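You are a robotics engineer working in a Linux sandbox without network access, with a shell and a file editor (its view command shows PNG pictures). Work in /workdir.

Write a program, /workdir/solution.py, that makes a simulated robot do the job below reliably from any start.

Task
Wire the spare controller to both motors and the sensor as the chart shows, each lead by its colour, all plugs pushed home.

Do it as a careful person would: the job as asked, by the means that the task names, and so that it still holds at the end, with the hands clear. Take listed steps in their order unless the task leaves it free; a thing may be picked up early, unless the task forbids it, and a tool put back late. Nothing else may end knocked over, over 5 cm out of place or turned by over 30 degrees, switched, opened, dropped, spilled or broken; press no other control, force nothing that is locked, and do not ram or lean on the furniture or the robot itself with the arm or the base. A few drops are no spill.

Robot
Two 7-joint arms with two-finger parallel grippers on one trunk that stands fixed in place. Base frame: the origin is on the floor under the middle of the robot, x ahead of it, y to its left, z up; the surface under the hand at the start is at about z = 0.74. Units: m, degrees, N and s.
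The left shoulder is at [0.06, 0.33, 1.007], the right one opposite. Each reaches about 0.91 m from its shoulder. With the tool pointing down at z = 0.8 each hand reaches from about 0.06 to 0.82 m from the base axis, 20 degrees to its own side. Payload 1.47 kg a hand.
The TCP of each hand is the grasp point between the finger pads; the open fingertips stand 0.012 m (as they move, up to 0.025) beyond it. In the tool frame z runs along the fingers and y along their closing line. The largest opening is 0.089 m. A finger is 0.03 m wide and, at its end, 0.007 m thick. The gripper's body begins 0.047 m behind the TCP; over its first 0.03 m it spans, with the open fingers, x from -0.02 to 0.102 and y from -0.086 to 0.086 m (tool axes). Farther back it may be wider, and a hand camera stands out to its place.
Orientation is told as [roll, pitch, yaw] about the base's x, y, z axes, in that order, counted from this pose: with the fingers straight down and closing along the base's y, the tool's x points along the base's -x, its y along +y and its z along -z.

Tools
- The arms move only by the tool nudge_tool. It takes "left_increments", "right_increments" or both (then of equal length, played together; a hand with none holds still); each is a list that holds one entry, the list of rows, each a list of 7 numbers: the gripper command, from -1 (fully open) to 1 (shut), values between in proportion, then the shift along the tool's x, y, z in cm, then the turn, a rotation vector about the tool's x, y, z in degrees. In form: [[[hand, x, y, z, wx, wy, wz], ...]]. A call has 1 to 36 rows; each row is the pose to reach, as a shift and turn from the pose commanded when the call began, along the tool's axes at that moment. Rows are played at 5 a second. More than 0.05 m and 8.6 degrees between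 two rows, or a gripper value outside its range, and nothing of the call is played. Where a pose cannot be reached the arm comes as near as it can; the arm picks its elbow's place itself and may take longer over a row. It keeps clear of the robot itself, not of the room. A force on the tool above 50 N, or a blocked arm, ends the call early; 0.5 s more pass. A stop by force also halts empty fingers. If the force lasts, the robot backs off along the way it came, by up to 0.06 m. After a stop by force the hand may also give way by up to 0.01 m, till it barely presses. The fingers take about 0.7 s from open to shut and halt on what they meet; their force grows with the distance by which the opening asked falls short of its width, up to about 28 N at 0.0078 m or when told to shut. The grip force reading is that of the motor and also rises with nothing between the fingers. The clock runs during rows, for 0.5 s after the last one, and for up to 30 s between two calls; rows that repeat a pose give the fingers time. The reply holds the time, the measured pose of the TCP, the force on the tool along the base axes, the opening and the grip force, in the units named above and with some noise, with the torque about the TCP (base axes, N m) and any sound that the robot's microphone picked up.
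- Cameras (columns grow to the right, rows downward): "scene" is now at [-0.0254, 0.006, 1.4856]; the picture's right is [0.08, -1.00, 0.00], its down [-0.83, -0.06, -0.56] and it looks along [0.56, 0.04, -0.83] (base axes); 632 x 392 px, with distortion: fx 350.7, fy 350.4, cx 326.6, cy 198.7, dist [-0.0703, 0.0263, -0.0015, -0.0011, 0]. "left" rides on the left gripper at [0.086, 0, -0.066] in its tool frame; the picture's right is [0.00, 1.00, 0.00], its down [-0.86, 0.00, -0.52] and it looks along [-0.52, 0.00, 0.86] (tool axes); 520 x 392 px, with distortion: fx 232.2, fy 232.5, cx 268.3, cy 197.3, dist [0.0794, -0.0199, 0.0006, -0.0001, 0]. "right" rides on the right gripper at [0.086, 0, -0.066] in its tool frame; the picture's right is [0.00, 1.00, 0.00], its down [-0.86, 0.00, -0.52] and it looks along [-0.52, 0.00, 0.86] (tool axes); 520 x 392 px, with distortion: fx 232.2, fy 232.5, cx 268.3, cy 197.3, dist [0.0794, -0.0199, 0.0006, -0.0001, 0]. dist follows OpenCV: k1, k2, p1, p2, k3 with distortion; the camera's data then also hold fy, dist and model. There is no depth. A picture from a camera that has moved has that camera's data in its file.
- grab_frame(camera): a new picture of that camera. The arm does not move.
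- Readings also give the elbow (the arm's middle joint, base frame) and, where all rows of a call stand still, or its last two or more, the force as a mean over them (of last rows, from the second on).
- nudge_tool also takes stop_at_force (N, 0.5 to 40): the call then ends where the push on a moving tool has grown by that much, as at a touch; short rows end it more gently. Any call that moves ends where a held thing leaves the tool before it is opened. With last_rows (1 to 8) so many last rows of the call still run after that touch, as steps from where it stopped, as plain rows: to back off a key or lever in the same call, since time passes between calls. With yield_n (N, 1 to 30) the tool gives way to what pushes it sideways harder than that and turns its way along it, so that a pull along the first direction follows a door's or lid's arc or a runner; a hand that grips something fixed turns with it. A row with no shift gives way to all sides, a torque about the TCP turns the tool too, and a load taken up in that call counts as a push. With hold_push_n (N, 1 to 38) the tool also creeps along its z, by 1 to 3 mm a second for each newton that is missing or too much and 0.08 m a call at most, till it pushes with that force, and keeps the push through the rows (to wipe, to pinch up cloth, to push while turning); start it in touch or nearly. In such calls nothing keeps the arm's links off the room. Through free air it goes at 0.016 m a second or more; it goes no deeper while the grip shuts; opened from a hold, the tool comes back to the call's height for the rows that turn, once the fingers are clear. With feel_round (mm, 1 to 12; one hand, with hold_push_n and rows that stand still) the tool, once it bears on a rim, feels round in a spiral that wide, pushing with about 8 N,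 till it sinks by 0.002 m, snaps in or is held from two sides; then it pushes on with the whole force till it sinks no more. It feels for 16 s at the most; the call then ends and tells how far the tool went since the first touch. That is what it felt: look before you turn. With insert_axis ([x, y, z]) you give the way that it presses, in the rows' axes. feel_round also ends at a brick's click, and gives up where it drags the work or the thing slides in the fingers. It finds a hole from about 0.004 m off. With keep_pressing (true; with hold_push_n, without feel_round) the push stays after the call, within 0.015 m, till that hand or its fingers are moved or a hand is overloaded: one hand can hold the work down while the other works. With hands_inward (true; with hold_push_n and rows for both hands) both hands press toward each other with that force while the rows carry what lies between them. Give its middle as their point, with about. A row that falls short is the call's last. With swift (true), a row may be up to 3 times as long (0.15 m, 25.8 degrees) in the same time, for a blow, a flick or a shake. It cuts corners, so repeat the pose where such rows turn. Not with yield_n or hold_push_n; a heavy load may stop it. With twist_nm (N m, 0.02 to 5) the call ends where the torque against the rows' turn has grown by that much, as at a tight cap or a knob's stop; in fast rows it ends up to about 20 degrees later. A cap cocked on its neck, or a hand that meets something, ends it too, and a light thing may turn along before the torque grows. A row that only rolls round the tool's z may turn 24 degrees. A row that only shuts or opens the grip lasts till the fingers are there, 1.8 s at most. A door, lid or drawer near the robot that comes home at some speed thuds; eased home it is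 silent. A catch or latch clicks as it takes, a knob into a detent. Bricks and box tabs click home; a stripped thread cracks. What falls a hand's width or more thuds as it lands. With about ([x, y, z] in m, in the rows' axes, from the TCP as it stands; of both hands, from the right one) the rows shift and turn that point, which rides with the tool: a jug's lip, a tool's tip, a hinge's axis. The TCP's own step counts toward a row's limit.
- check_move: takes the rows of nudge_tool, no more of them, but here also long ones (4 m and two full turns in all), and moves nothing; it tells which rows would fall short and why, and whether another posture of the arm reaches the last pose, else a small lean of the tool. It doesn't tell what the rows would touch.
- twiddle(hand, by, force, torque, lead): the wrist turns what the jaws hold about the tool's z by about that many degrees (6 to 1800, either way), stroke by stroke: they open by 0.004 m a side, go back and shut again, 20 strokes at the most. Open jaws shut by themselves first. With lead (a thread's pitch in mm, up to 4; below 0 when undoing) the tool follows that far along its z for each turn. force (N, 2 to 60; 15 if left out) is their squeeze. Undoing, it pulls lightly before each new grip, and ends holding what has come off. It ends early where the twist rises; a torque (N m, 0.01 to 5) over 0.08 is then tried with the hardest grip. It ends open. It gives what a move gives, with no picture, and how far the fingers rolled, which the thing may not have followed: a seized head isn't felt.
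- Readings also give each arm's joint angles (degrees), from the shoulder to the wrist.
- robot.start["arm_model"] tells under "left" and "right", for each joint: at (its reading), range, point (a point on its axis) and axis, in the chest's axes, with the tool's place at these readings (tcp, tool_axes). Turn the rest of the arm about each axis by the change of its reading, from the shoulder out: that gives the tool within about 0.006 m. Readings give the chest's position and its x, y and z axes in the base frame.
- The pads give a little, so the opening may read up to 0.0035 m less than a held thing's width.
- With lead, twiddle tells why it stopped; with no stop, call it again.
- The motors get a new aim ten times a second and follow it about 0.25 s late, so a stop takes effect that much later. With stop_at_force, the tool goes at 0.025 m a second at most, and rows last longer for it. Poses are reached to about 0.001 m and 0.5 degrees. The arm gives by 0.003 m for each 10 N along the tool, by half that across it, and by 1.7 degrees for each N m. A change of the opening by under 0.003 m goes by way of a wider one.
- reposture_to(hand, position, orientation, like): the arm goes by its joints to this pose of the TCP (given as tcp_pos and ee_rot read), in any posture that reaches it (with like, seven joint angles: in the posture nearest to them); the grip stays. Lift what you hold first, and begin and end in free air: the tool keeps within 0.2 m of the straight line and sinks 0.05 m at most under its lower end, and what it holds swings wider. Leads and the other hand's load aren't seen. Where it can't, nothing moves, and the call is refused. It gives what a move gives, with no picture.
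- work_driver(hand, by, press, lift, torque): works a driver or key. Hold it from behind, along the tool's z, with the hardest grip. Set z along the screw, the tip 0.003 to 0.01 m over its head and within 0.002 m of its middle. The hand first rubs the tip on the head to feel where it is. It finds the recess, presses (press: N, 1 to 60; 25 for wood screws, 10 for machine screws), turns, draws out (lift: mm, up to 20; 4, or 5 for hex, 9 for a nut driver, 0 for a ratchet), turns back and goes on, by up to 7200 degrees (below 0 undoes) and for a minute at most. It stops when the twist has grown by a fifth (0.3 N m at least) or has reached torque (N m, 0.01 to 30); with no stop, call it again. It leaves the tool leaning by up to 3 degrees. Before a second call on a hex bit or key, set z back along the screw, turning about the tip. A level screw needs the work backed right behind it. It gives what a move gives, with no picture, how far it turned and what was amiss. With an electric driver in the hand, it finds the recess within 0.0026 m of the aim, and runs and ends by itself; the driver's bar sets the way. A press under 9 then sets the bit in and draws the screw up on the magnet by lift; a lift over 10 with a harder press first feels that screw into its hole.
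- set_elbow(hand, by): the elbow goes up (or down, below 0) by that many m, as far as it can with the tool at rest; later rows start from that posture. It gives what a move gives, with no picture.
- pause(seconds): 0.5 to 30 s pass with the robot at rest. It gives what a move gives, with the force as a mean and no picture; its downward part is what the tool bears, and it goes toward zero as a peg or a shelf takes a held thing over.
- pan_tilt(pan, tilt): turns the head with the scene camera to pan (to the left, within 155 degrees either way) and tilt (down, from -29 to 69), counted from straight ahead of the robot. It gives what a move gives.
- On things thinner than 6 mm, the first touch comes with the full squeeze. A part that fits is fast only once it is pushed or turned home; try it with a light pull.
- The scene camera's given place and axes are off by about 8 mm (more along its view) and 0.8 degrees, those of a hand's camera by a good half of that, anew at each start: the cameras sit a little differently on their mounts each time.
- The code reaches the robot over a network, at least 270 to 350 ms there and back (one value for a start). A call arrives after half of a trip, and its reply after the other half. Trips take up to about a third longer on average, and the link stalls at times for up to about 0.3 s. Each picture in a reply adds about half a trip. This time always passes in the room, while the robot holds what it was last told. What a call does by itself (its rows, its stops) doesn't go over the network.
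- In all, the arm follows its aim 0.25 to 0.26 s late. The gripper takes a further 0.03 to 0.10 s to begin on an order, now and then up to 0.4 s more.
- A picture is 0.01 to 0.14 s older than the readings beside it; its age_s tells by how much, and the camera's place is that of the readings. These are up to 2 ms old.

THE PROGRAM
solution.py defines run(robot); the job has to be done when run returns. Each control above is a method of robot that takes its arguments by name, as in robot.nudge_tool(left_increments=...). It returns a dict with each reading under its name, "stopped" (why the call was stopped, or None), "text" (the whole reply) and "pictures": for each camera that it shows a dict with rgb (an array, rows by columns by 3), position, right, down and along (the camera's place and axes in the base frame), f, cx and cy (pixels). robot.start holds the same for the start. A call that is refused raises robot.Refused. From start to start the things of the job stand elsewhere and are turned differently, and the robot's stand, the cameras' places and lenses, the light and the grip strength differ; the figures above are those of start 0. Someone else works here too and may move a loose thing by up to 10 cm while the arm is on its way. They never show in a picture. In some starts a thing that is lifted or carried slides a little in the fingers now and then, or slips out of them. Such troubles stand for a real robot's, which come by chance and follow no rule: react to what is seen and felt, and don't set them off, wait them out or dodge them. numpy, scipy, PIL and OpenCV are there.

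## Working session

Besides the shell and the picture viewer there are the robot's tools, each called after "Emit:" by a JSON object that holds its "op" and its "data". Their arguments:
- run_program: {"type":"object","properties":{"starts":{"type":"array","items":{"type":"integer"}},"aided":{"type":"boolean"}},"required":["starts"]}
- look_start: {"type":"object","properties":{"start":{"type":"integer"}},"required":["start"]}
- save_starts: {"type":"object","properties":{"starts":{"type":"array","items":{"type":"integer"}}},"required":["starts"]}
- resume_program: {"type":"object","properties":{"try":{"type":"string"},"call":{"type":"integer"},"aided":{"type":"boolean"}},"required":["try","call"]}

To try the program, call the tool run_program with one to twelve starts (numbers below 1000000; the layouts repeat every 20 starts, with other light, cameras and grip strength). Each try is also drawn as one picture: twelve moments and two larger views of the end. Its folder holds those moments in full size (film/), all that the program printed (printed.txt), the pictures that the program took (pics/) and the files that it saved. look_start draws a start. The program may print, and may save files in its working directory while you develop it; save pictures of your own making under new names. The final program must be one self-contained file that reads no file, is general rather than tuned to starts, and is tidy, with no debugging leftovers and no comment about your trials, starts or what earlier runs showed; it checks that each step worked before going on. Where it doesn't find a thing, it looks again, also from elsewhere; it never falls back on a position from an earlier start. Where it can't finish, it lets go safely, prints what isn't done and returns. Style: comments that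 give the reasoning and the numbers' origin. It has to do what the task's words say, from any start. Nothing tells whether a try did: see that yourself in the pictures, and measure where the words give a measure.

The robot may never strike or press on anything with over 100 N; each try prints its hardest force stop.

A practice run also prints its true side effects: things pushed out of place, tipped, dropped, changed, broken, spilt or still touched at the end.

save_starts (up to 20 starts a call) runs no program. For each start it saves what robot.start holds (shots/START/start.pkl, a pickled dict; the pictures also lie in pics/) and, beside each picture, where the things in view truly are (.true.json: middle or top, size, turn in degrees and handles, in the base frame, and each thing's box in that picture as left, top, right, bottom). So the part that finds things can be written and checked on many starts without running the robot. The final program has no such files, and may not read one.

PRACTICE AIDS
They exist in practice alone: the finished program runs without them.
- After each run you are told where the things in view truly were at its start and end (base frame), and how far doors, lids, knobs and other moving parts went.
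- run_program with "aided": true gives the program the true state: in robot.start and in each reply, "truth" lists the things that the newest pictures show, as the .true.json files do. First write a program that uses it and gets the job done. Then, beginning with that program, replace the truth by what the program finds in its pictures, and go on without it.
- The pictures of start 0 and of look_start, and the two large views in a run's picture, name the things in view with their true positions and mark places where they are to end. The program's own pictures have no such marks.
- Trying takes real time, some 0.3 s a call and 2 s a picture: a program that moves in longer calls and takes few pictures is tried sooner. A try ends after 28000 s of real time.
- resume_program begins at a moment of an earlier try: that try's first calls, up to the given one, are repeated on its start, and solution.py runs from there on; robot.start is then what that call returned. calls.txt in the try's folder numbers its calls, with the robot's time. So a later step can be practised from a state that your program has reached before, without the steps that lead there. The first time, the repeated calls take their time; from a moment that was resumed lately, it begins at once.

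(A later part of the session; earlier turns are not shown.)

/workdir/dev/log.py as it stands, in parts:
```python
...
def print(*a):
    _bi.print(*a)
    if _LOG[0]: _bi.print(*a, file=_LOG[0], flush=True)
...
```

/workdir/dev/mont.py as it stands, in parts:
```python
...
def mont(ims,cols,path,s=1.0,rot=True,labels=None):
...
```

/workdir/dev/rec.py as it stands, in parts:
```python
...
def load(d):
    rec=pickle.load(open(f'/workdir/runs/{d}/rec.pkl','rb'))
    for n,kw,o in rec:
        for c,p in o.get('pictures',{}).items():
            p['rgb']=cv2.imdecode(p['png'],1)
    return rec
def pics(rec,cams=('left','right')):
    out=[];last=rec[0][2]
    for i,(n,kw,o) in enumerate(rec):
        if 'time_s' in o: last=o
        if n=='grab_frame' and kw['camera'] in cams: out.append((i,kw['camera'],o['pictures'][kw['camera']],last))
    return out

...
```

```bash
cd /workdir; python3 - <<'E'
import sys; sys.path.insert(0,'dev')
from rec import *
for d,rng in (('010_start22',(1,7,24,28,34,44,46,47,48,52,56,59)),('010_start23',(24,50,60,70,88,90,91,95)),):
  r=load(d)
  for i in rng:
    o=r[i][2]
    if 'time_s' in o: print(i,o['right_tcp_pos'],[round(x) for x in o['right_ee_rot']],[round(x) for x in o['right_joint angles']],o['right_elbow'])
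import glob
for d in sorted(glob.glob('runs/010*')):
    r=pickle.load(open(d+'/rec.pkl','rb'))
    for h in ('left','right'):
        J=np.array([o[h+'_joint angles'] for n,k,o in r[5:] if 'time_s' in o]); E=np.array([o[h+'_elbow'] for n,k,o in r[5:] if 'time_s' in o])
        print(d[-2:],h[0],'J1 %.0f..%.0f J3 %.0f..%.0f J7min %.0f elbow z min %.2f'%(J[:,0].min(),J[:,0].max(),J[:,2].min(),J[:,2].max(),J[:,6].min(),E[:,2].min()),end=' | ')
    print()
E
```

```text
1 [0.3295, -0.42, 1.0382] [0, 0, 0] [55, -65, -42, 135, -38, 100, -154] [-0.0535, -0.5551, 1.165]
28 [0.45, -0.0532, 0.7921] [0, 0, -14] [156, -35, -119, 124, -44, 47, -101] [0.2495, -0.3649, 1.233]
34 [0.4509, -0.0534, 0.7957] [0, 0, -14] [156, -35, -118, 123, -43, 48, -101] [0.2495, -0.3628, 1.2332]
44 [0.3533, -0.0654, 0.7753] [0, 0, 0] [150, -25, -111, 142, -40, 36, -109] [0.2053, -0.3577, 1.2666]
46 [0.3541, -0.0654, 0.7664] [0, 0, 0] [153, -26, -115, 142, -43, 35, -106] [0.2109, -0.3544, 1.2624]
47 [0.3472, -0.066, 0.85] [0, 0, 0] [123, -23, -80, 142, -32, 47, -113] [0.1631, -0.3929, 1.2798]
48 [0.5176, -0.1086, 0.9579] [0, 20, 0] [155, -42, -112, 85, -25, 94, -135] [0.2703, -0.3738, 1.2088]
52 [0.4993, 0.0731, 0.8695] [0, 16, -9] [175, -76, -91, 73, -60, 96, -100] [0.3494, -0.3013, 1.0773]
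56 [0.5145, -0.111, 0.9589] [0, 20, 0] [151, -71, -80, 83, -54, 111, -118] [0.326, -0.4216, 1.1165]
59 [0.5145, -0.1109, 0.9589] [0, 20, 0] [151, -71, -80, 83, -54, 111, -118] [0.326, -0.4216, 1.1165]
90 [0.4354, -0.1895, 0.8512] [-1, 2, 0] [108, -17, -86, 138, -24, 48, -142] [0.1364, -0.3936, 1.2889]
91 [0.4183, -0.1106, 0.9576] [0, 20, 0] [134, -24, -98, 111, -11, 82, -139] [0.1844, -0.384, 1.2692]
95 [0.3755, 0.0944, 0.8592] [0, 15, 18] [175, -75, -90, 92, -61, 95, -110] [0.3446, -0.3012, 1.085]
22 l J1 -16..76 J3 -54..42 J7min -176 elbow z min 1.14 | 22 r J1 94..176 J3 -126..-65 J7min -135 elbow z min 1.05 | 
23 l J1 34..79 J3 -39..-4 J7min -167 elbow z min 1.24 | 23 r J1 55..176 J3 -122..-46 J7min -164 elbow z min 1.08 | 
26 l J1 32..73 J3 -32..-6 J7min -170 elbow z min 1.13 | 26 r J1 52..176 J3 -128..-54 J7min -165 elbow z min 1.08 | 
27 l J1 -105..79 J3 -60..109 J7min -175 elbow z min 1.12 | 27 r J1 36..79 J3 -47..-5 J7min -172 elbow z min 1.14 | 
28 l J1 20..175 J3 -118..-12 J7min -172 elbow z min 1.17 | 28 r J1 27..176 J3 -116..8 J7min -166 elbow z min 1.05 | 
29 l J1 45..79 J3 -35..2 J7min -160 elbow z min 1.14 | 29 r J1 -44..74 J3 -58..56 J7min -176 elbow z min 1.24 | 
30 l J1 33..175 J3 -114..-9 J7min -174 elbow z min 1.16 | 30 r J1 58..175 J3 -114..-46 J7min -172 elbow z min 1.04 | 
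31 l J1 37..72 J3 -45..-12 J7min -175 elbow z min 1.19 | 31 r J1 49..121 J3 -71..-32 J7min -175 elbow z min 1.17 | 
32 l J1 50..93 J3 -68..-30 J7min -175 elbow z min 1.21 | 32 r J1 63..176 J3 -124..-49 J7min -152 elbow z min 1.16 | 
33 l J1 44..79 J3 -48..-17 J7min -173 elbow z min 1.16 | 33 r J1 61..166 J3 -126..-59 J7min -158 elbow z min 1.17 | 
34 l J1 30..74 J3 -36..-4 J7min -169 elbow z min 1.23 | 34 r J1 57..176 J3 -120..-47 J7min -152 elbow z min 1.10 | 
35 l J1 23..74 J3 -43..14 J7min -175 elbow z min 1.15 | 35 r J1 70..176 J3 -126..-56 J7min -156 elbow z min 1.03 | 
```

```bash
cd /workdir; cat > dev/pv.py <<'E'
# usage: pv.py cols scale run:call ...   (call<0: from the end of pictures)
import sys; sys.path.insert(0,'/workdir/dev')
from rec import *; from mont import mont
C={}; ims=[]; lab=[]
for a in sys.argv[3:]:
    d,cs=a.split(':')
    if d not in C: C[d]=pics(load(d))
    for c in cs.split(','):
        c=int(c); p=C[d][c] if c<0 else min(C[d],key=lambda p:abs(p[0]-c)); ims.append(p[2]['rgb']); lab.append(f'{d[9:]}:{p[0]}{p[1][0]}')
mont(ims,int(sys.argv[1]),'/tmp/m.png',float(sys.argv[2]),labels=lab)
E
grep -nE 'Looking|STATE|gap' -B1 runs/010_start35/log.txt | grep -E '^[0-9]+[-:]([0-9]+ nudge|Look|# STATE|# gap)' | cut -c1-90; python3 dev/pv.py 3 0.8 010_start35:126,140,152,164,-2,-1 010_start23:-2 010_start26:-2 010_start22:-1
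```

```text
62:# STATE {'red': ['blue', 'yellow'], 'yellow': ['red', 'blue', 'yellow'], 'blue': ['yell
110:# STATE {'red': ['blue'], 'yellow': ['red', 'blue'], 'blue': []}
141-72 nudge hold_push_n=15 feel_round=4 insert_axis=[-0.9999939643397306, 0.0, 0.00347437
142:# gap port 4 -0.0001568 [0.0002 0.0012 0.0003]
154-82 nudge hold_push_n=15 feel_round=4 insert_axis=[-0.9999999999757064, 0.0, 6.97045217
155:# gap SENSOR 0.0006768 [-0.0007 -0.0004  0.0011]
176:# STATE {'red': [], 'yellow': ['red']}
181-96 nudge  t=167.9 R[0.4737 0.088 0.8455][0.6 15.0 -4.6]F[-0.2 0.7 -0.6]w0.024 right ha
182:Looking again: the right hand does not reach its place.
196:# STATE {'red': [], 'yellow': ['red']}
201-104 nudge  t=185.8 R[0.4734 0.0868 0.8478][0.1 14.7 -4.3]F[0.2 -0.7 -0.5]w0.024 right 
202:Looking again: the right hand does not reach its place.
216:# STATE {'red': [], 'yellow': ['red']}
221-112 nudge  t=203.8 R[0.4707 0.0867 0.8464][0.3 15.3 -3.4]F[-0.2 -0.1 0.2]w0.024 right 
222:Looking again: the right hand does not reach its place.
236:# STATE {'red': [], 'yellow': ['red']}
258-132 nudge hold_push_n=15 feel_round=4 insert_axis=[-0.999986334240403, 0.0, 0.00522793
259:# gap port 1 -0.0007674 [0.0008 0.001  0.0003]
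279:# STATE {'red': [], 'yellow': []}
302-159 nudge hold_push_n=15 feel_round=4 insert_axis=[-0.9999999918762684, 0.0, 0.0001274
303:# gap CATCH 0.003549 [-0.0035  0.0018  0.003 ]
304:Looking again: the red plug does not go into CATCH.
323:# STATE {'red': [], 'yellow': []}
345-184 nudge hold_push_n=15 feel_round=4 insert_axis=[-0.999999948573979, 0.0, 0.00032070
346:# gap CATCH 0.0003351 [-0.0003  0.      0.0003]
365:# STATE {'yellow': []}
398-217 nudge hold_push_n=15 feel_round=4 insert_axis=[-0.999986326192967, 0.0, -0.0052294
399:# gap WINCH 0.0002075 [-0.0002  0.0007  0.0005]
412-228 nudge hold_push_n=15 feel_round=4 insert_axis=[-0.9999999999853797, 0.0, 5.4074641
413:# gap port 3 0.002071 [-0.0021  0.0003 -0.0022]
430:# STATE {}
```

View /tmp/m.png

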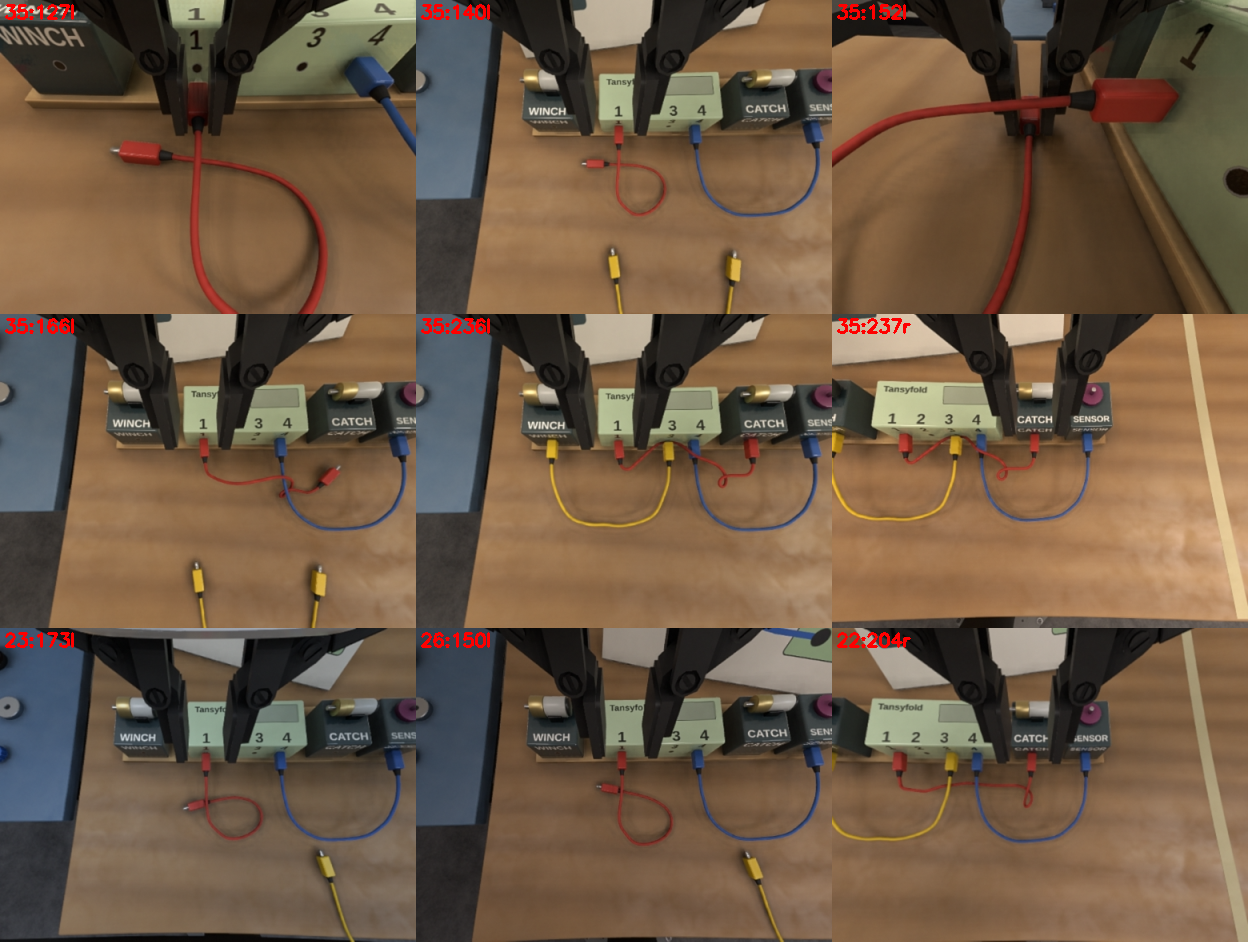

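```bash
cd /workdir; wc -l src/*.py dev/*.py dev/*.sh; cat src/a_head.py src/b_view.py
```

```text
   117 src/a_head.py
   260 src/b_view.py
   219 src/c_leads.py
   131 src/d_rig.py
    99 src/e_plan.py
   378 src/f_job.py
    16 src/z_run.py
    45 dev/base.py
    23 dev/cam.py
  1216 dev/core.py
     4 dev/ed.py
    27 dev/exp1.py
    12 dev/log.py
     9 dev/mont.py
    10 dev/pv.py
    31 dev/rec.py
    37 dev/t1.py
    19 dev/t2.py
    19 dev/t3.py
    30 dev/t4.py
    12 dev/t5.py
    19 dev/t6.py
    39 dev/wrap.py
     6 dev/mk.sh
     3 dev/show.sh
     3 dev/sum.sh
  2784 total
"""Wire the controller to the two motors and the sensor as the wiring chart shows.

1. The head camera finds the test board and reads the chart.
2. Both hand cameras look at the sockets from several sides.  That fixes the board
   and each camera's place on its hand to a fraction of a millimetre.
3. The leads are surveyed from above.  A lead is carried by both plugs, one in each
   hand, so that no loose end is dragged through the others.  A lead that lies on
   the next one, or where the next one's loop will fall, is first laid aside.
4. Each plug is felt into its socket, pushed home and tried with a light pull.
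   The survey is repeated after every step and every mishap, till all six are home.

Lengths are in m, angles in degrees, forces in N.  Once the board is found, places
are in the board frame: origin on the table under the middle of the controller's
front, x into that front, y to the left, z up.  A hand's frame sits at its TCP and
has these same axes when the fingers point down and close along y.  A plug's frame
sits in the middle of its body, with x along the pin.
"""
import itertools

import cv2
import numpy as np
from scipy import ndimage, optimize, sparse
from scipy.sparse import csgraph
from scipy.spatial import cKDTree
from scipy.spatial.distance import cdist
from scipy.spatial.transform import Rotation

# The parts' own sizes, triangulated from hand-camera pictures.
DEVICES = ("WINCH", "CATCH", "SENSOR")  # left to right; on the chart, top to bottom
PORTS = ("port 1", "port 2", "port 3", "port 4")
SOCKET_Y = dict(zip(DEVICES + PORTS, (0.155, -0.140, -0.220, 0.057, 0.019, -0.019, -0.057)))
SOCKET_Z = 0.038
HOLE_RADIUS, RING_RADIUS = 0.0029, 0.0037
CONTROLLER_SPAN = (-0.0835, 0.0835)
DEVICE_SPANS = ((0.121, 0.189), (-0.169, -0.111), (-0.249, -0.191))
PLATE_TOP, BOX_TOP, BOX_DEPTH = 0.012, 0.064, 0.070
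BOARD_SOLIDS = np.array([  # lowest and highest corner of the plate, the boxes, the motors
    [[-0.008, -0.257, 0], [0.078, 0.197, PLATE_TOP]],
    [[0, -0.249, 0], [BOX_DEPTH, 0.189, BOX_TOP]],
    [[0.025, -0.249, 0], [0.065, 0.195, 0.097]]])
BODY_HALF = np.array([0.014, 0.0065, 0.0065])  # a plug's body, with rounded edges
BODY_ROUNDING = 0.0015
PIN_TIP, BOOT_END = 0.024, -0.022  # along the plug
CABLE_LENGTH, CABLE_RADIUS = 0.278, 0.002  # from boot to boot
COLOURS = ("red", "yellow", "blue")

# The chart's print, from the middle of the sheet's foot: y to the left, h up the sheet.
CHART_LEAN = 26
CHART_LABEL_H = (0.223, 0.155, 0.085)
CHART_PORT_H = (0.202, 0.161, 0.119, 0.077)
CHART_PORT_Y = -0.103

# The robot, from its description.
TABLE_Z = 0.74  # only a first guess; the sockets' height corrects it
SIDES = {"left": 1, "right": -1}
SHOULDER_X, SHOULDER_Y = 0.06, 0.33
HAND_TO_TOOL = np.array([-1.0, 1.0, -1.0])  # the tool's x and z point the other way
FULL_OPENING = 0.089
FINGER_TIP, FINGER_HALF_WIDTH, FINGER_THICKNESS = 0.025, 0.015, 0.007


class Mishap(Exception):
    """A step did not go as planned: let go, look again and plan anew."""


# ------------------------------------------------------------------------- geometry

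class Pose:
    """A rigid frame; a @ b chains two, and pose(points) carries points out of it."""

    def __init__(self, p=(0, 0, 0), rot=np.eye(3)):
        self.p, self.rot = np.array(p, float), rot

    @classmethod
    def of(cls, x=0, y=0, z=0, yaw=0, pitch=0, roll=0):
        turn = Rotation.from_euler("ZYX", [yaw, pitch, roll], degrees=True)
        return cls((x, y, z), turn.as_matrix())

    def __matmul__(self, other):
        return Pose(self(other.p), self.rot @ other.rot)

    def __call__(self, points):
        return np.asarray(points, float) @ self.rot.T + self.p

    def inverse(self):
        return Pose(-self.rot.T @ self.p, self.rot.T)

    def shifted(self, x=0, y=0, z=0):
        return Pose(self.p + (x, y, z), self.rot)

    def numbers(self):
        """x, y, z, yaw, pitch, roll, as Pose.of takes them."""
        return np.r_[self.p, Rotation.from_matrix(self.rot).as_euler("ZYX", degrees=True)]

    @property
    def yaw(self):
        return np.degrees(np.arctan2(self.rot[1, 0], self.rot[0, 0]))

    @property
    def turn(self):
        return Rotation.from_matrix(self.rot).as_rotvec(degrees=True)


def lattice(x, y, z):
    """All combinations of the coordinates, as points; single values add no dimension."""
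    return np.squeeze(np.stack(np.meshgrid(x, y, z, indexing="ij"), -1))


def socket_point(name):
    return np.array([0, SOCKET_Y[name], SOCKET_Z])


def seat(name, gap=0.0):
    """The pose of a plug in that socket, with this gap between its body and the box."""
    return Pose(socket_point(name)).shifted(x=-BODY_HALF[0] - gap)


# ------------------------------------------------------------------------- pictures

class View:
    """One picture, with its camera's pose in the frame that points are given in."""

    def __init__(self, picture, frame=Pose(), mount=Pose()):
        axes = np.array([picture["right"], picture["down"], picture["along"]], float).T
        self.told = Pose(picture["position"], Rotation.from_matrix(axes).as_matrix())
        self.place(frame, mount)
        self.focal = np.array([picture["f"], picture.get("fy", picture["f"])])
        self.centre = np.array([picture["cx"], picture["cy"]])
        self.dist = picture.get("dist", np.zeros(5))
        self.rgb = np.asarray(picture["rgb"], np.float32)
        self.unhidden = np.ones(self.rgb.shape[:2], np.float32)
        # Log ratios do not change with shade; the 6 grey levels calm the grain in black.
        red, green, blue = np.moveaxis(np.log(self.rgb + 6), -1, 0)
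        self.light = np.log(self.rgb.mean(-1) + 6)
        self.red_green, self.green_blue = red - green, green - blue
        self._weigh_colours()

    def place(self, frame, mount):
        self.pose = frame.inverse() @ self.told @ mount

    def _weigh_colours(self):
        """tint: 0 on the wood, 1 on a lead; part: how much of a pixel a lead covers.

        Colours count from the wood's, which cancels the camera's cast.  The divisors
        are the leads' own distances from the wood.  Grey has a blue tint of 0.4.
        """
        wood = (abs(self.red_green - 0.27) < 0.17) & (abs(self.green_blue - 0.36) < 0.22)
        if wood.mean() < 0.02:
            wood[:] = True
        a = self.red_green - np.median(self.red_green[wood])
        b = self.green_blue - np.median(self.green_blue[wood])
        self.shade = np.exp(self.light - np.median(self.light[wood]))
        self.wood = (np.hypot(a, b) < 0.17).astype(np.float32)
        self.tint = {"red": (a - b / 2) / 0.78, "yellow": b / 0.76, "blue": -(a + b) / 1.43}
        ramps = {"red": (0.2, 0.5), "yellow": (0.25, 0.6), "blue": (0.42, 0.66)}
        self.part = {colour: np.clip((self.tint[colour] - low) / (high - low), 0, 1)
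                     for colour, (low, high) in ramps.items()}

    def project(self, points):
        q = (np.asarray(points, float) - self.pose.p) @ self.pose.rot
        depth = np.maximum(q[..., 2], 1e-3)
        x, y = np.clip(q[..., 0] / depth, -9, 9), np.clip(q[..., 1] / depth, -9, 9)
        k1, k2, p1, p2, k3 = self.dist
        r = np.minimum(x * x + y * y, 2.5)  # the lens model folds back far outside the picture
        bent = [x * k + 2 * p1 * x * y + p2 * (r + 2 * x * x),
                y * k + 2 * p2 * x * y + p1 * (r + 2 * y * y)]
        return np.stack(bent, -1) * self.focal + self.centre

    def sample(self, layer, points, outside=0.0, order=1):
        """The values of a picture-sized layer where these points appear."""
        pixels = self.project(points)
        return ndimage.map_coordinates(layer, [pixels[..., 1], pixels[..., 0]],
                                       order=order, cval=outside)

    def shows(self, points):
        return self.sample(self.unhidden, np.atleast_2d(points)).min() > 0.99

    def hide(self, points):
        """Mark what lies behind the convex solid with these corners as not seen."""
        outline = cv2.convexHull(np.round(self.project(points)).astype(np.int32))
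        cv2.fillConvexPoly(self.unhidden, outline, 0.0)


def correlation(samples, expected):
    a = samples - samples.mean(-1, keepdims=True)
    b = expected - expected.mean()
    return a @ b / (np.linalg.norm(a, axis=-1) * np.linalg.norm(b) + 1e-9)


def match_model(view, model, layers, guesses, step):
    """Where a thing stands on the table: its pose and the score, 1 for a perfect match.

    model holds points on the thing and what each layer should read there.  guesses are
    rows of x, y, z, yaw, about step apart; the best ones are refined by hill climbing.
    """
    points, expected = model
    layers = [np.where(view.unhidden > 0, layer, layer.mean()) for layer in layers]

    def scores(poses, pictures, stride=1):
        x, y, z = points[::stride].T
        cos, sin = np.cos(np.radians(poses[:, 3:])), np.sin(np.radians(poses[:, 3:]))
        placed = np.stack([x * cos - y * sin, x * sin + y * cos, z + 0 * cos], -1)
        placed += poses[:, None, :3]
        return np.mean([correlation(view.sample(layer, placed, layer.mean()), want[::stride])
                        for layer, want in zip(pictures, expected)], 0)

    blur = 0.5 * step * view.focal[0] / np.linalg.norm(guesses[:, :3].mean(0) - view.pose.p)
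    blurred = [cv2.GaussianBlur(layer, (0, 0), blur) for layer in layers]
    rough = np.concatenate([scores(batch, blurred, len(points) // 150)
                            for batch in np.array_split(guesses, len(guesses) // 2000 + 1)])
    moves = np.array(list(itertools.product((0, -1, 1), (0, -1, 1), (0,), (0, -1, 1))))
    found = []
    for pose in guesses[np.argsort(-rough)[:3]]:
        size = step / 2
        while size > step / 40:
            near = pose + moves * size * (1, 1, 0, 300)  # 300 degrees a metre, 0.2 m out
            score = scores(near, layers)
            pose = near[score.argmax()]
            size /= 1 if score.argmax() else 2
        found.append((Pose.of(*pose), score.max()))
    return max(found, key=lambda match: match[1])


def shuffled(points, *expected):
    """A model in mixed order, so that every n-th point is a fair sample of it."""
    order = np.random.default_rng(0).permutation(len(points))
    return points[order], [np.asarray(values, float)[order] for values in expected]


# -------------------------------------------------------------- the board and the chart

def board_model():
    """The boxes' tops and fronts and the wood round them: log brightness and log(R/G)."""
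    def span(low, high):
        return np.arange(low + 0.002, high, 0.005)

    top, front = span(0, BOX_DEPTH), span(PLATE_TOP, BOX_TOP)
    patches = [(lattice(top, span(*CONTROLLER_SPAN), BOX_TOP), 0.7, -0.1),
               (lattice(0, span(*CONTROLLER_SPAN), front), 0.2, -0.1),
               (lattice(span(-0.03, 0), span(-0.27, 0.21), PLATE_TOP), 0, 0.27),
               (lattice(top, span(-0.28, -0.252), BOX_TOP), 0, 0.27),
               (lattice(top, span(0.2, 0.22), BOX_TOP), 0, 0.27)]
    patches += [(lattice(top, span(*gap), BOX_TOP), -0.2, 0.27)
                for gap in ((0.085, 0.1), (-0.097, -0.085))]
    for limits in DEVICE_SPANS:  # without the white names and what stands on top
        patches += [(lattice(span(0.016, 0.03), span(*limits), BOX_TOP), -0.5, -0.15),
                    (lattice(0, span(*limits), span(PLATE_TOP, 0.048)), -0.8, -0.05)]
    rows = np.array([(*point, light, red_green) for points, light, red_green in patches
                     for point in points.reshape(-1, 3)])
    return shuffled(rows[:, :3], rows[:, 3], rows[:, 4])


def find_board(view, guesses, step):
    pose, score = match_model(view, board_model(), (view.light, view.red_green), guesses, step)
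    log("board", pose.numbers(), score)
    return pose if score > 0.6 else None


def guess_grid(x, y, z, yaw):
    return np.array(list(itertools.product(x, y, [z], yaw)), float)


def on_chart(y, h):
    lean = np.radians(CHART_LEAN)
    y, h = np.meshgrid(y, h, indexing="ij")
    return np.stack([h * np.sin(lean), y, h * np.cos(lean)], -1), y, h


def chart_model():
    """The dark labels and the green panel with its dots: log brightness and greenness."""
    points, y, h = on_chart(np.arange(-0.2, 0.205, 0.006), np.arange(0.02, 0.268, 0.006))
    label = (abs(y - 0.145) < 0.05) & (abs(h[..., None] - CHART_LABEL_H).min(-1) < 0.023)
    panel = (abs(y + 0.126) < 0.058) & (abs(h - 0.151) < 0.1)
    dot = np.hypot(y - CHART_PORT_Y, abs(h[..., None] - CHART_PORT_H).min(-1)) < 0.01
    return shuffled(points.reshape(-1, 3), (-0.8 * label - 0.25 * panel - dot).ravel(),
                    (0.4 * label + panel - 0.6 * dot).ravel())


def read_chart(view):
    """{colour: (left socket, right socket)}, or None where the picture leaves a doubt."""
    greenness = np.clip(np.minimum(view.green_blue, 0.35) - view.red_green, -0.2, 0.6)
    guesses = guess_grid(np.arange(0.04, 0.34, 0.015), np.arange(-0.3, 0.3, 0.015), 0,
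                         np.arange(-40, 41, 8))
    chart, score = match_model(view, chart_model(), (view.light, greenness), guesses, 0.015)

    def line_at(colour, y_from, y_to, heights):
        """At which of these heights a level line of that colour runs, if plainly at one."""
        strength = []
        for h in heights:
            strip = on_chart(np.linspace(y_from, y_to, 8), h + np.arange(-0.018, 0.0181, 0.002))[0]
            tint = view.sample(view.tint[colour], chart(strip))
            strength.append(np.median(tint[:, 3:-3].max(1) - np.median(tint, 1)))
        second, best = np.sort(strength)[-2:]
        log("  line", colour, np.array(strength))
        return int(np.argmax(strength)) if best > max(0.1, 2 * second) else None

    log("chart", chart.numbers(), score)
    if score < 0.5:
        return None
    # Each line leaves its label level, and runs level again just before the panel.
    rows = [line_at(colour, 0.045, 0.085, CHART_LABEL_H) for colour in COLOURS]
    ports = [line_at(colour, -0.045, -0.085, CHART_PORT_H) for colour in COLOURS]
    if None in rows + ports or len(set(rows)) < 3 or len(set(ports)) < 3:
        return None
    return {colour: tuple(sorted((DEVICES[row], PORTS[port]), key=SOCKET_Y.get, reverse=True))
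            for colour, row, port in zip(COLOURS, rows, ports)}


def socket_match(view, name, steps):
    """How much the board's front looks like a socket, at these steps round its place."""
    cell, sight = steps[1] - steps[0], socket_point(name) - view.pose.p
    wall = socket_point(name) + lattice(0, steps, steps)
    near = steps[abs(steps) < 0.0051]
    radius = np.hypot(*np.meshgrid(near, near))
    # A black hole in a steel ring, which is as bright as the controller's paint.
    paint = 1.0 if name in PORTS else 0.4
    pattern = np.select([radius < HOLE_RADIUS, radius < RING_RADIUS], [0.0, 1.0], paint)
    blur = 0.9 * np.linalg.norm(sight) / view.focal[0] / cell  # about a pixel
    pattern = cv2.GaussianBlur(pattern.astype(np.float32), (0, 0), blur)
    match = cv2.matchTemplate(view.sample(view.rgb.mean(-1), wall), pattern, cv2.TM_CCOEFF_NORMED)
    shown = ndimage.minimum_filter(view.sample(view.unhidden, wall), len(near)) > 0.99
    square_enough = sight[0] > 0.45 * np.linalg.norm(sight)
    return np.pad(match, len(near) // 2) * shown * square_enough


def find_sockets(view, within):
    """{name: pixel} of the sockets that show; the camera's place may be that far off.

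    One socket looks like the next, so they vote together on where the camera stands.
    """
    cell = 0.00025
    reach = round((within + 0.012) / cell)
    steps = np.arange(-reach, reach + 1) * cell
    slack = np.arange(-within, within, 0.001)
    shifts = lattice(slack, slack, slack / 2).reshape(-1, 3)
    matches, cells, votes = {}, {}, -np.linalg.norm(shifts, axis=1)
    for name in SOCKET_Y:
        rays = socket_point(name) + shifts - view.pose.p
        on_wall = view.pose.p - rays * view.pose.p[0] / rays[:, :1] - socket_point(name)
        matches[name], cells[name] = socket_match(view, name, steps), on_wall[:, 1:] / cell + reach
        support = ndimage.maximum_filter(np.maximum(matches[name] - 0.6, 0), 9)
        votes += ndimage.map_coordinates(support, cells[name].T, order=0)
    pixels = {}
    for name, match in matches.items():
        off = np.indices(match.shape) - cells[name][votes.argmax(), :, None, None]
        match = match * (np.hypot(*off) * cell < 0.0025)
        i, j = np.unravel_index(match.argmax(), match.shape)
        if match[i, j] > 0.75 and match[i - 1:i + 2, j - 1:j + 2].all():  # a whole peak
            pixels[name] = view.project(socket_point(name) + (0, steps[i], steps[j]))
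    return pixels if len(pixels) > 2 else {}


def adjust(sightings, board, mounts):
    """The board's pose and the cameras' mount errors that best explain the sockets seen.

    sightings holds (side, view, points, pixels).  Also gives the median miss in pixels.
    """
    def unpack(v):
        return Pose.of(*v[:4]), {"left": Pose.of(*v[4:10]), "right": Pose.of(*v[10:])}

    def misses(v):
        frame, mount = unpack(v)
        for side, view, _, _ in sightings:
            view.place(frame, mount[side])
        return np.concatenate([view.project(points) - pixels
                               for _, view, points, pixels in sightings]).ravel()

    # What is known beforehand: the board roughly, the mounts to 5 mm and half a degree.
    spread = np.array([0.03, 0.03, 0.003, 5] + 2 * ([0.005] * 3 + [0.5] * 3))
    first = np.r_[board.numbers()[:4], mounts["left"].numbers(), mounts["right"].numbers()]
    prior = np.r_[first[:2], TABLE_Z, first[3], np.zeros(12)]
    best = optimize.least_squares(lambda v: np.r_[misses(v) / 0.3, (v - prior) / spread],
                                  first, x_scale=spread, loss="soft_l1").x
    return (*unpack(best), np.median(abs(misses(best))))
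```

```bash
cd /workdir; cat src/c_leads.py
```

```text
# ------------------------------------------------------------------ plugs and cables

class Plug:
    """A plug as last seen; socket names the socket that it sticks in, if any."""

    def __init__(self, colour, pose, socket=None):
        self.colour, self.pose, self.socket = colour, pose, socket

    @property
    def boot(self):
        return self.pose((BOOT_END, 0, 0))


class Lead:
    """A lead as last seen: its plugs from left to right, and its cable's run."""

    def __init__(self, plugs, view):
        self.colour = plugs[0].colour
        self.plugs = sorted(plugs, key=lambda plug: -plug.pose.p[1])
        self.loose = [plug for plug in self.plugs if not plug.socket]
        self.cable, self.shown = trace_cable(view, *self.plugs)

    def lies_on(self, other):
        """Where two cables cross, the upper one interrupts the colour of the lower."""
        close = cdist(self.cable, other.cable) < 0.005
        places, count = ndimage.label(close, np.ones((3, 3)))
        for place in range(1, count + 1):
            mine, theirs = np.nonzero(places == place)
            if other.shown[theirs].min() < min(0.5, self.shown[mine].min()):
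                return True
        return False


def body_corners(pose, margin=0.0):
    return pose(lattice((-1, 1), (-1, 1), (-1, 1)).reshape(-1, 3) * (BODY_HALF + margin))


def hull_cover(view, points, rounding, pixels, bleed=0.0):
    """How much of each pixel is covered by the hull of these points, grown by rounding."""
    corners = view.project(points)
    hull = corners[cv2.convexHull(corners.astype(np.float32), returnPoints=False).ravel()]
    edges = np.roll(hull, -1, 0) - hull
    offsets = pixels[:, None] - hull
    along = np.clip((offsets * edges).sum(-1) / ((edges ** 2).sum(-1) + 1e-9), 0, 1)
    distance = np.linalg.norm(offsets - along[..., None] * edges, axis=-1).min(1)
    side = edges[:, 0] * offsets[..., 1] - edges[:, 1] * offsets[..., 0]
    distance[(side > 0).all(1) | (side < 0).all(1)] *= -1
    depth = max((points.mean(0) - view.pose.p) @ view.pose.rot[:, 2], 0.02)
    return 0.5 - 0.5 * np.tanh(distance - rounding * view.focal[0] / depth - bleed)


def rings(*sections):
    """Points round a plug's axis, for each (x, radius)."""
    angles = np.radians(np.arange(0, 360, 30))
    return np.array([(x, r * np.cos(a), r * np.sin(a)) for x, r in sections for a in angles])


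# Colour bleeds into black, so the boot looks half a millimetre smaller than it is.
BOOT = rings((-BODY_HALF[0] - 0.0005, 0.0038), (BOOT_END, 0.0022))
CABLE_STUB = rings((BOOT_END + 0.0005, CABLE_RADIUS), (BOOT_END - 0.02, CABLE_RADIUS))


def plug_cover(view, pose, pixels, bleed=0.0):
    """How much of each pixel would have the lead's colour, with a plug at that pose."""
    body = hull_cover(view, body_corners(pose, -BODY_ROUNDING), BODY_ROUNDING, pixels, bleed)
    beside_boot = 1 - hull_cover(view, pose(BOOT), 0, pixels, -bleed)
    cable = hull_cover(view, pose(CABLE_STUB), 0, pixels, bleed)
    if pose.inverse()(view.pose.p)[0] < -BODY_HALF[0]:  # seen from behind
        return np.maximum(body * beside_boot, cable)
    return np.maximum(body, cable * beside_boot)


def patch_round(view, pose, colour):
    """The pixels round a plug, their part of its colour, and how far each one counts."""
    near = np.r_[body_corners(pose, 0.005), pose(rings((BOOT_END - 0.002, 0.005)))]
    mask = np.zeros_like(view.unhidden)
    cv2.fillConvexPoly(mask, cv2.convexHull(np.round(view.project(near)).astype(np.int32)), 1.0)
    rows, columns = np.nonzero(mask * view.unhidden)
    part = view.part[colour][rows, columns]
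    # Another lead may be hiding this one.
    others = sum(view.part[other][rows, columns] for other in COLOURS if other != colour)
    return np.c_[columns, rows].astype(float), part, np.where(others > 0.5, 0.3, 1.0)


def fit_plug(views, colour, guess, spread):
    """Fit a plug's outline to the pictures: its pose, and the overlap (1 is perfect).

    spread tells how far x, y, z, yaw, pitch and roll may well be from the guess.
    """
    views = [view for view in views if view.shows(guess.p)]
    if not views:
        return guess, 0.0
    patches = [patch_round(view, guess, colour) for view in views]
    part, weight = (np.concatenate([patch[i] for patch in patches]) for i in (1, 2))
    first = guess.numbers()

    def cover(v):  # the seventh unknown: how far the colour bleeds, in pixels
        pose = Pose.of(*(first + v[:6] * spread))
        return np.concatenate([plug_cover(view, pose, patch[0], 0.35 * v[6])
                               for view, patch in zip(views, patches)])

    best = optimize.least_squares(lambda v: np.r_[weight * (cover(v) - part), v], np.zeros(7),
                                  ftol=1e-4, max_nfev=30).x
    drawn = cover(best)
    overlap = weight @ np.minimum(drawn, part) / (weight @ drawn + 1e-6)
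    spill = weight @ (part * (drawn < 0.1)) / (weight @ (drawn < 0.1) + 1e-6)
    return Pose.of(*(first + best[:6] * spread)), overlap - spill


def pin_forward(views, colour, pose):
    """The same body, turned end for end if the black boot and the cable are at its front."""
    def tail(frame):
        boot = frame(lattice((-0.018, -0.0195, -0.021), (-0.001, 0.001), 0.002))
        cable = frame(lattice((-0.027, -0.03, -0.033), np.linspace(-0.004, 0.004, 9), -0.001))
        return sum(view.sample(view.part[colour], cable).max(1).mean()
                   - 2 * view.sample(view.shade, boot, 1.0).mean()
                   for view in views if view.shows(pose.p))

    return max((pose, pose @ Pose.of(yaw=180)), key=tail)


MAP_CELL = 0.002


def table_map(view, z):
    """Points on the table that this view may show: from the board to past the near edge."""
    y = np.round(view.pose.p[1], 2) + np.arange(-0.36, 0.36, MAP_CELL)
    return lattice(np.arange(-0.33, 0.0, MAP_CELL), y, z)


def plug_candidates(view, colour):
    """(score, pose) of each patch of that colour which has a plug's size."""
    points = table_map(view, BODY_HALF[2])
    plan = view.sample(view.part[colour] * view.unhidden, points)
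    steps = np.arange(-12, 13) * MAP_CELL
    yaws, responses = np.arange(-90, 90, 15), []
    for yaw in yaws:
        beyond = (abs(Pose.of(yaw=-yaw)(lattice(steps, steps, 0))) - BODY_HALF).max(-1)
        inside, around = beyond < 0, (beyond > 0.004) & (beyond < 0.009)
        responses.append(cv2.filter2D(plan, -1, inside / inside.sum() - around / around.sum()))
    best, turn = np.max(responses, 0), np.argmax(responses, 0)
    peaks = (best > 0.55) & (best == ndimage.maximum_filter(best, 7))
    return [(best[i, j], Pose.of(*points[i, j], yaws[turn[i, j]])) for i, j in np.argwhere(peaks)]


def find_plugs(views, colour, sockets):
    """The plugs of that colour, two at most: in their sockets, or loose on the table."""
    plugs = []
    for name in sockets:
        pose, overlap = fit_plug(views, colour, seat(name, 0.002), (0.004, 3e-4, 3e-4, 1, 1, 2))
        log("  seat", name, pose.numbers(), overlap)
        if overlap > 0.65 and np.linalg.norm(pose.p[1:] - socket_point(name)[1:]) < 0.003 \
                and pose.p[0] > -PIN_TIP:
            plugs.append(Plug(colour, pose, name))
    candidates = [found for view in views for found in plug_candidates(view, colour)]
    for _, guess in sorted(candidates, key=lambda found: -found[0])[:16]:
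        if len(plugs) == 2:
            break
        if any(plug_cover(view, plug.pose, view.project([guess.p]))[0] > 0.1
               for plug in plugs for view in views):
            continue
        pose, overlap = fit_plug(views, colour, pin_forward(views, colour, guess),
                                 (0.01, 0.01, 0.003, 30, 2, 2))
        log("  loose", colour, pose.numbers(), overlap)
        if overlap > 0.55 and all(np.linalg.norm(pose.p - plug.pose.p) > 0.011 for plug in plugs):
            plugs.append(Plug(colour, pin_forward(views, colour, pose)))
    return plugs


def trace_cable(view, one, other):
    """The cheapest path through the lead's colour from boot to boot.

    Gives its points on the table, and how well the colour shows at each (1 as a rule).
    """
    points = table_map(view, (one.boot[2] + other.boot[2]) / 2 - 0.0045)  # it sags from the boots
    lit = np.clip(view.shade / 0.25 - 1.4, 0, 1)  # the dark floor and fingers are bluish too
    colour = np.maximum(np.clip(view.tint[one.colour], 0, 1) * lit, view.part[one.colour])
    plan = view.sample(colour, points).ravel()
    cost = 1 / (0.08 + plan) ** 2
    cells = np.arange(plan.size).reshape(points.shape[:2])
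    links = [(cells[1:], cells[:-1], 1), (cells[:, 1:], cells[:, :-1], 1),
             (cells[1:, 1:], cells[:-1, :-1], 2 ** 0.5), (cells[1:, :-1], cells[:-1, 1:], 2 ** 0.5)]
    graph = sum(sparse.csr_matrix(((cost[a] + cost[b]).ravel() * length, (a.ravel(), b.ravel())),
                                  (plan.size, plan.size)) for a, b, length in links)
    points = points.reshape(-1, 3)
    start, end = cdist(view.project([one.boot, other.boot]), view.project(points)).argmin(1)
    before = csgraph.dijkstra(graph, False, start, return_predecessors=True)[1]
    path = [end]
    while path[-1] != start:
        path.append(before[path[-1]])
    path.reverse()
    return points[path], plan[path] / (np.median(plan[path]) + 1e-6)


def held_marks(view, colour, grip):
    """Where a held plug shows between the fingers, or None; view is in the hand's frame.

    Gives three edges along the plug (the body's front, the boot's root, the boot's end)
    as angles of sight in radians, and the y of the body's middle.
    """
    sight = (grip.p - view.pose.p) * (1, 0, 1)
    upward = np.cross(sight, (0, 1, 0)) / np.linalg.norm(sight)
    t, y = np.arange(0.035, -0.04, -0.0001), np.arange(-0.012, 0.0121, 0.0002)
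    line = grip.p + t[:, None] * upward
    part = view.sample(view.part[colour], line[:, None] + y[:, None] * (0, 1, 0))
    runs, count = ndimage.label(part[:, abs(y) < 0.005].mean(1) > 0.6)
    sizes = np.bincount(runs, minlength=2)[1:]
    if count == 0 or sizes.max() < 100:  # less than 10 mm of it
        return None
    body = np.flatnonzero(runs == 1 + sizes.argmax())
    middle = part[:, abs(y) < 0.0012].mean(1) > 0.5
    inner = body[len(body) // 2]
    root = inner + np.argmin(middle[inner:])
    end = root + np.argmax(middle[root:])
    across = part[body[10]:inner].mean(0)
    rays = line[[body[0], root, end]] - view.pose.p
    return np.arctan2(rays[:, 2], rays[:, 0]), grip.p[1] + across @ y / across.sum()
```

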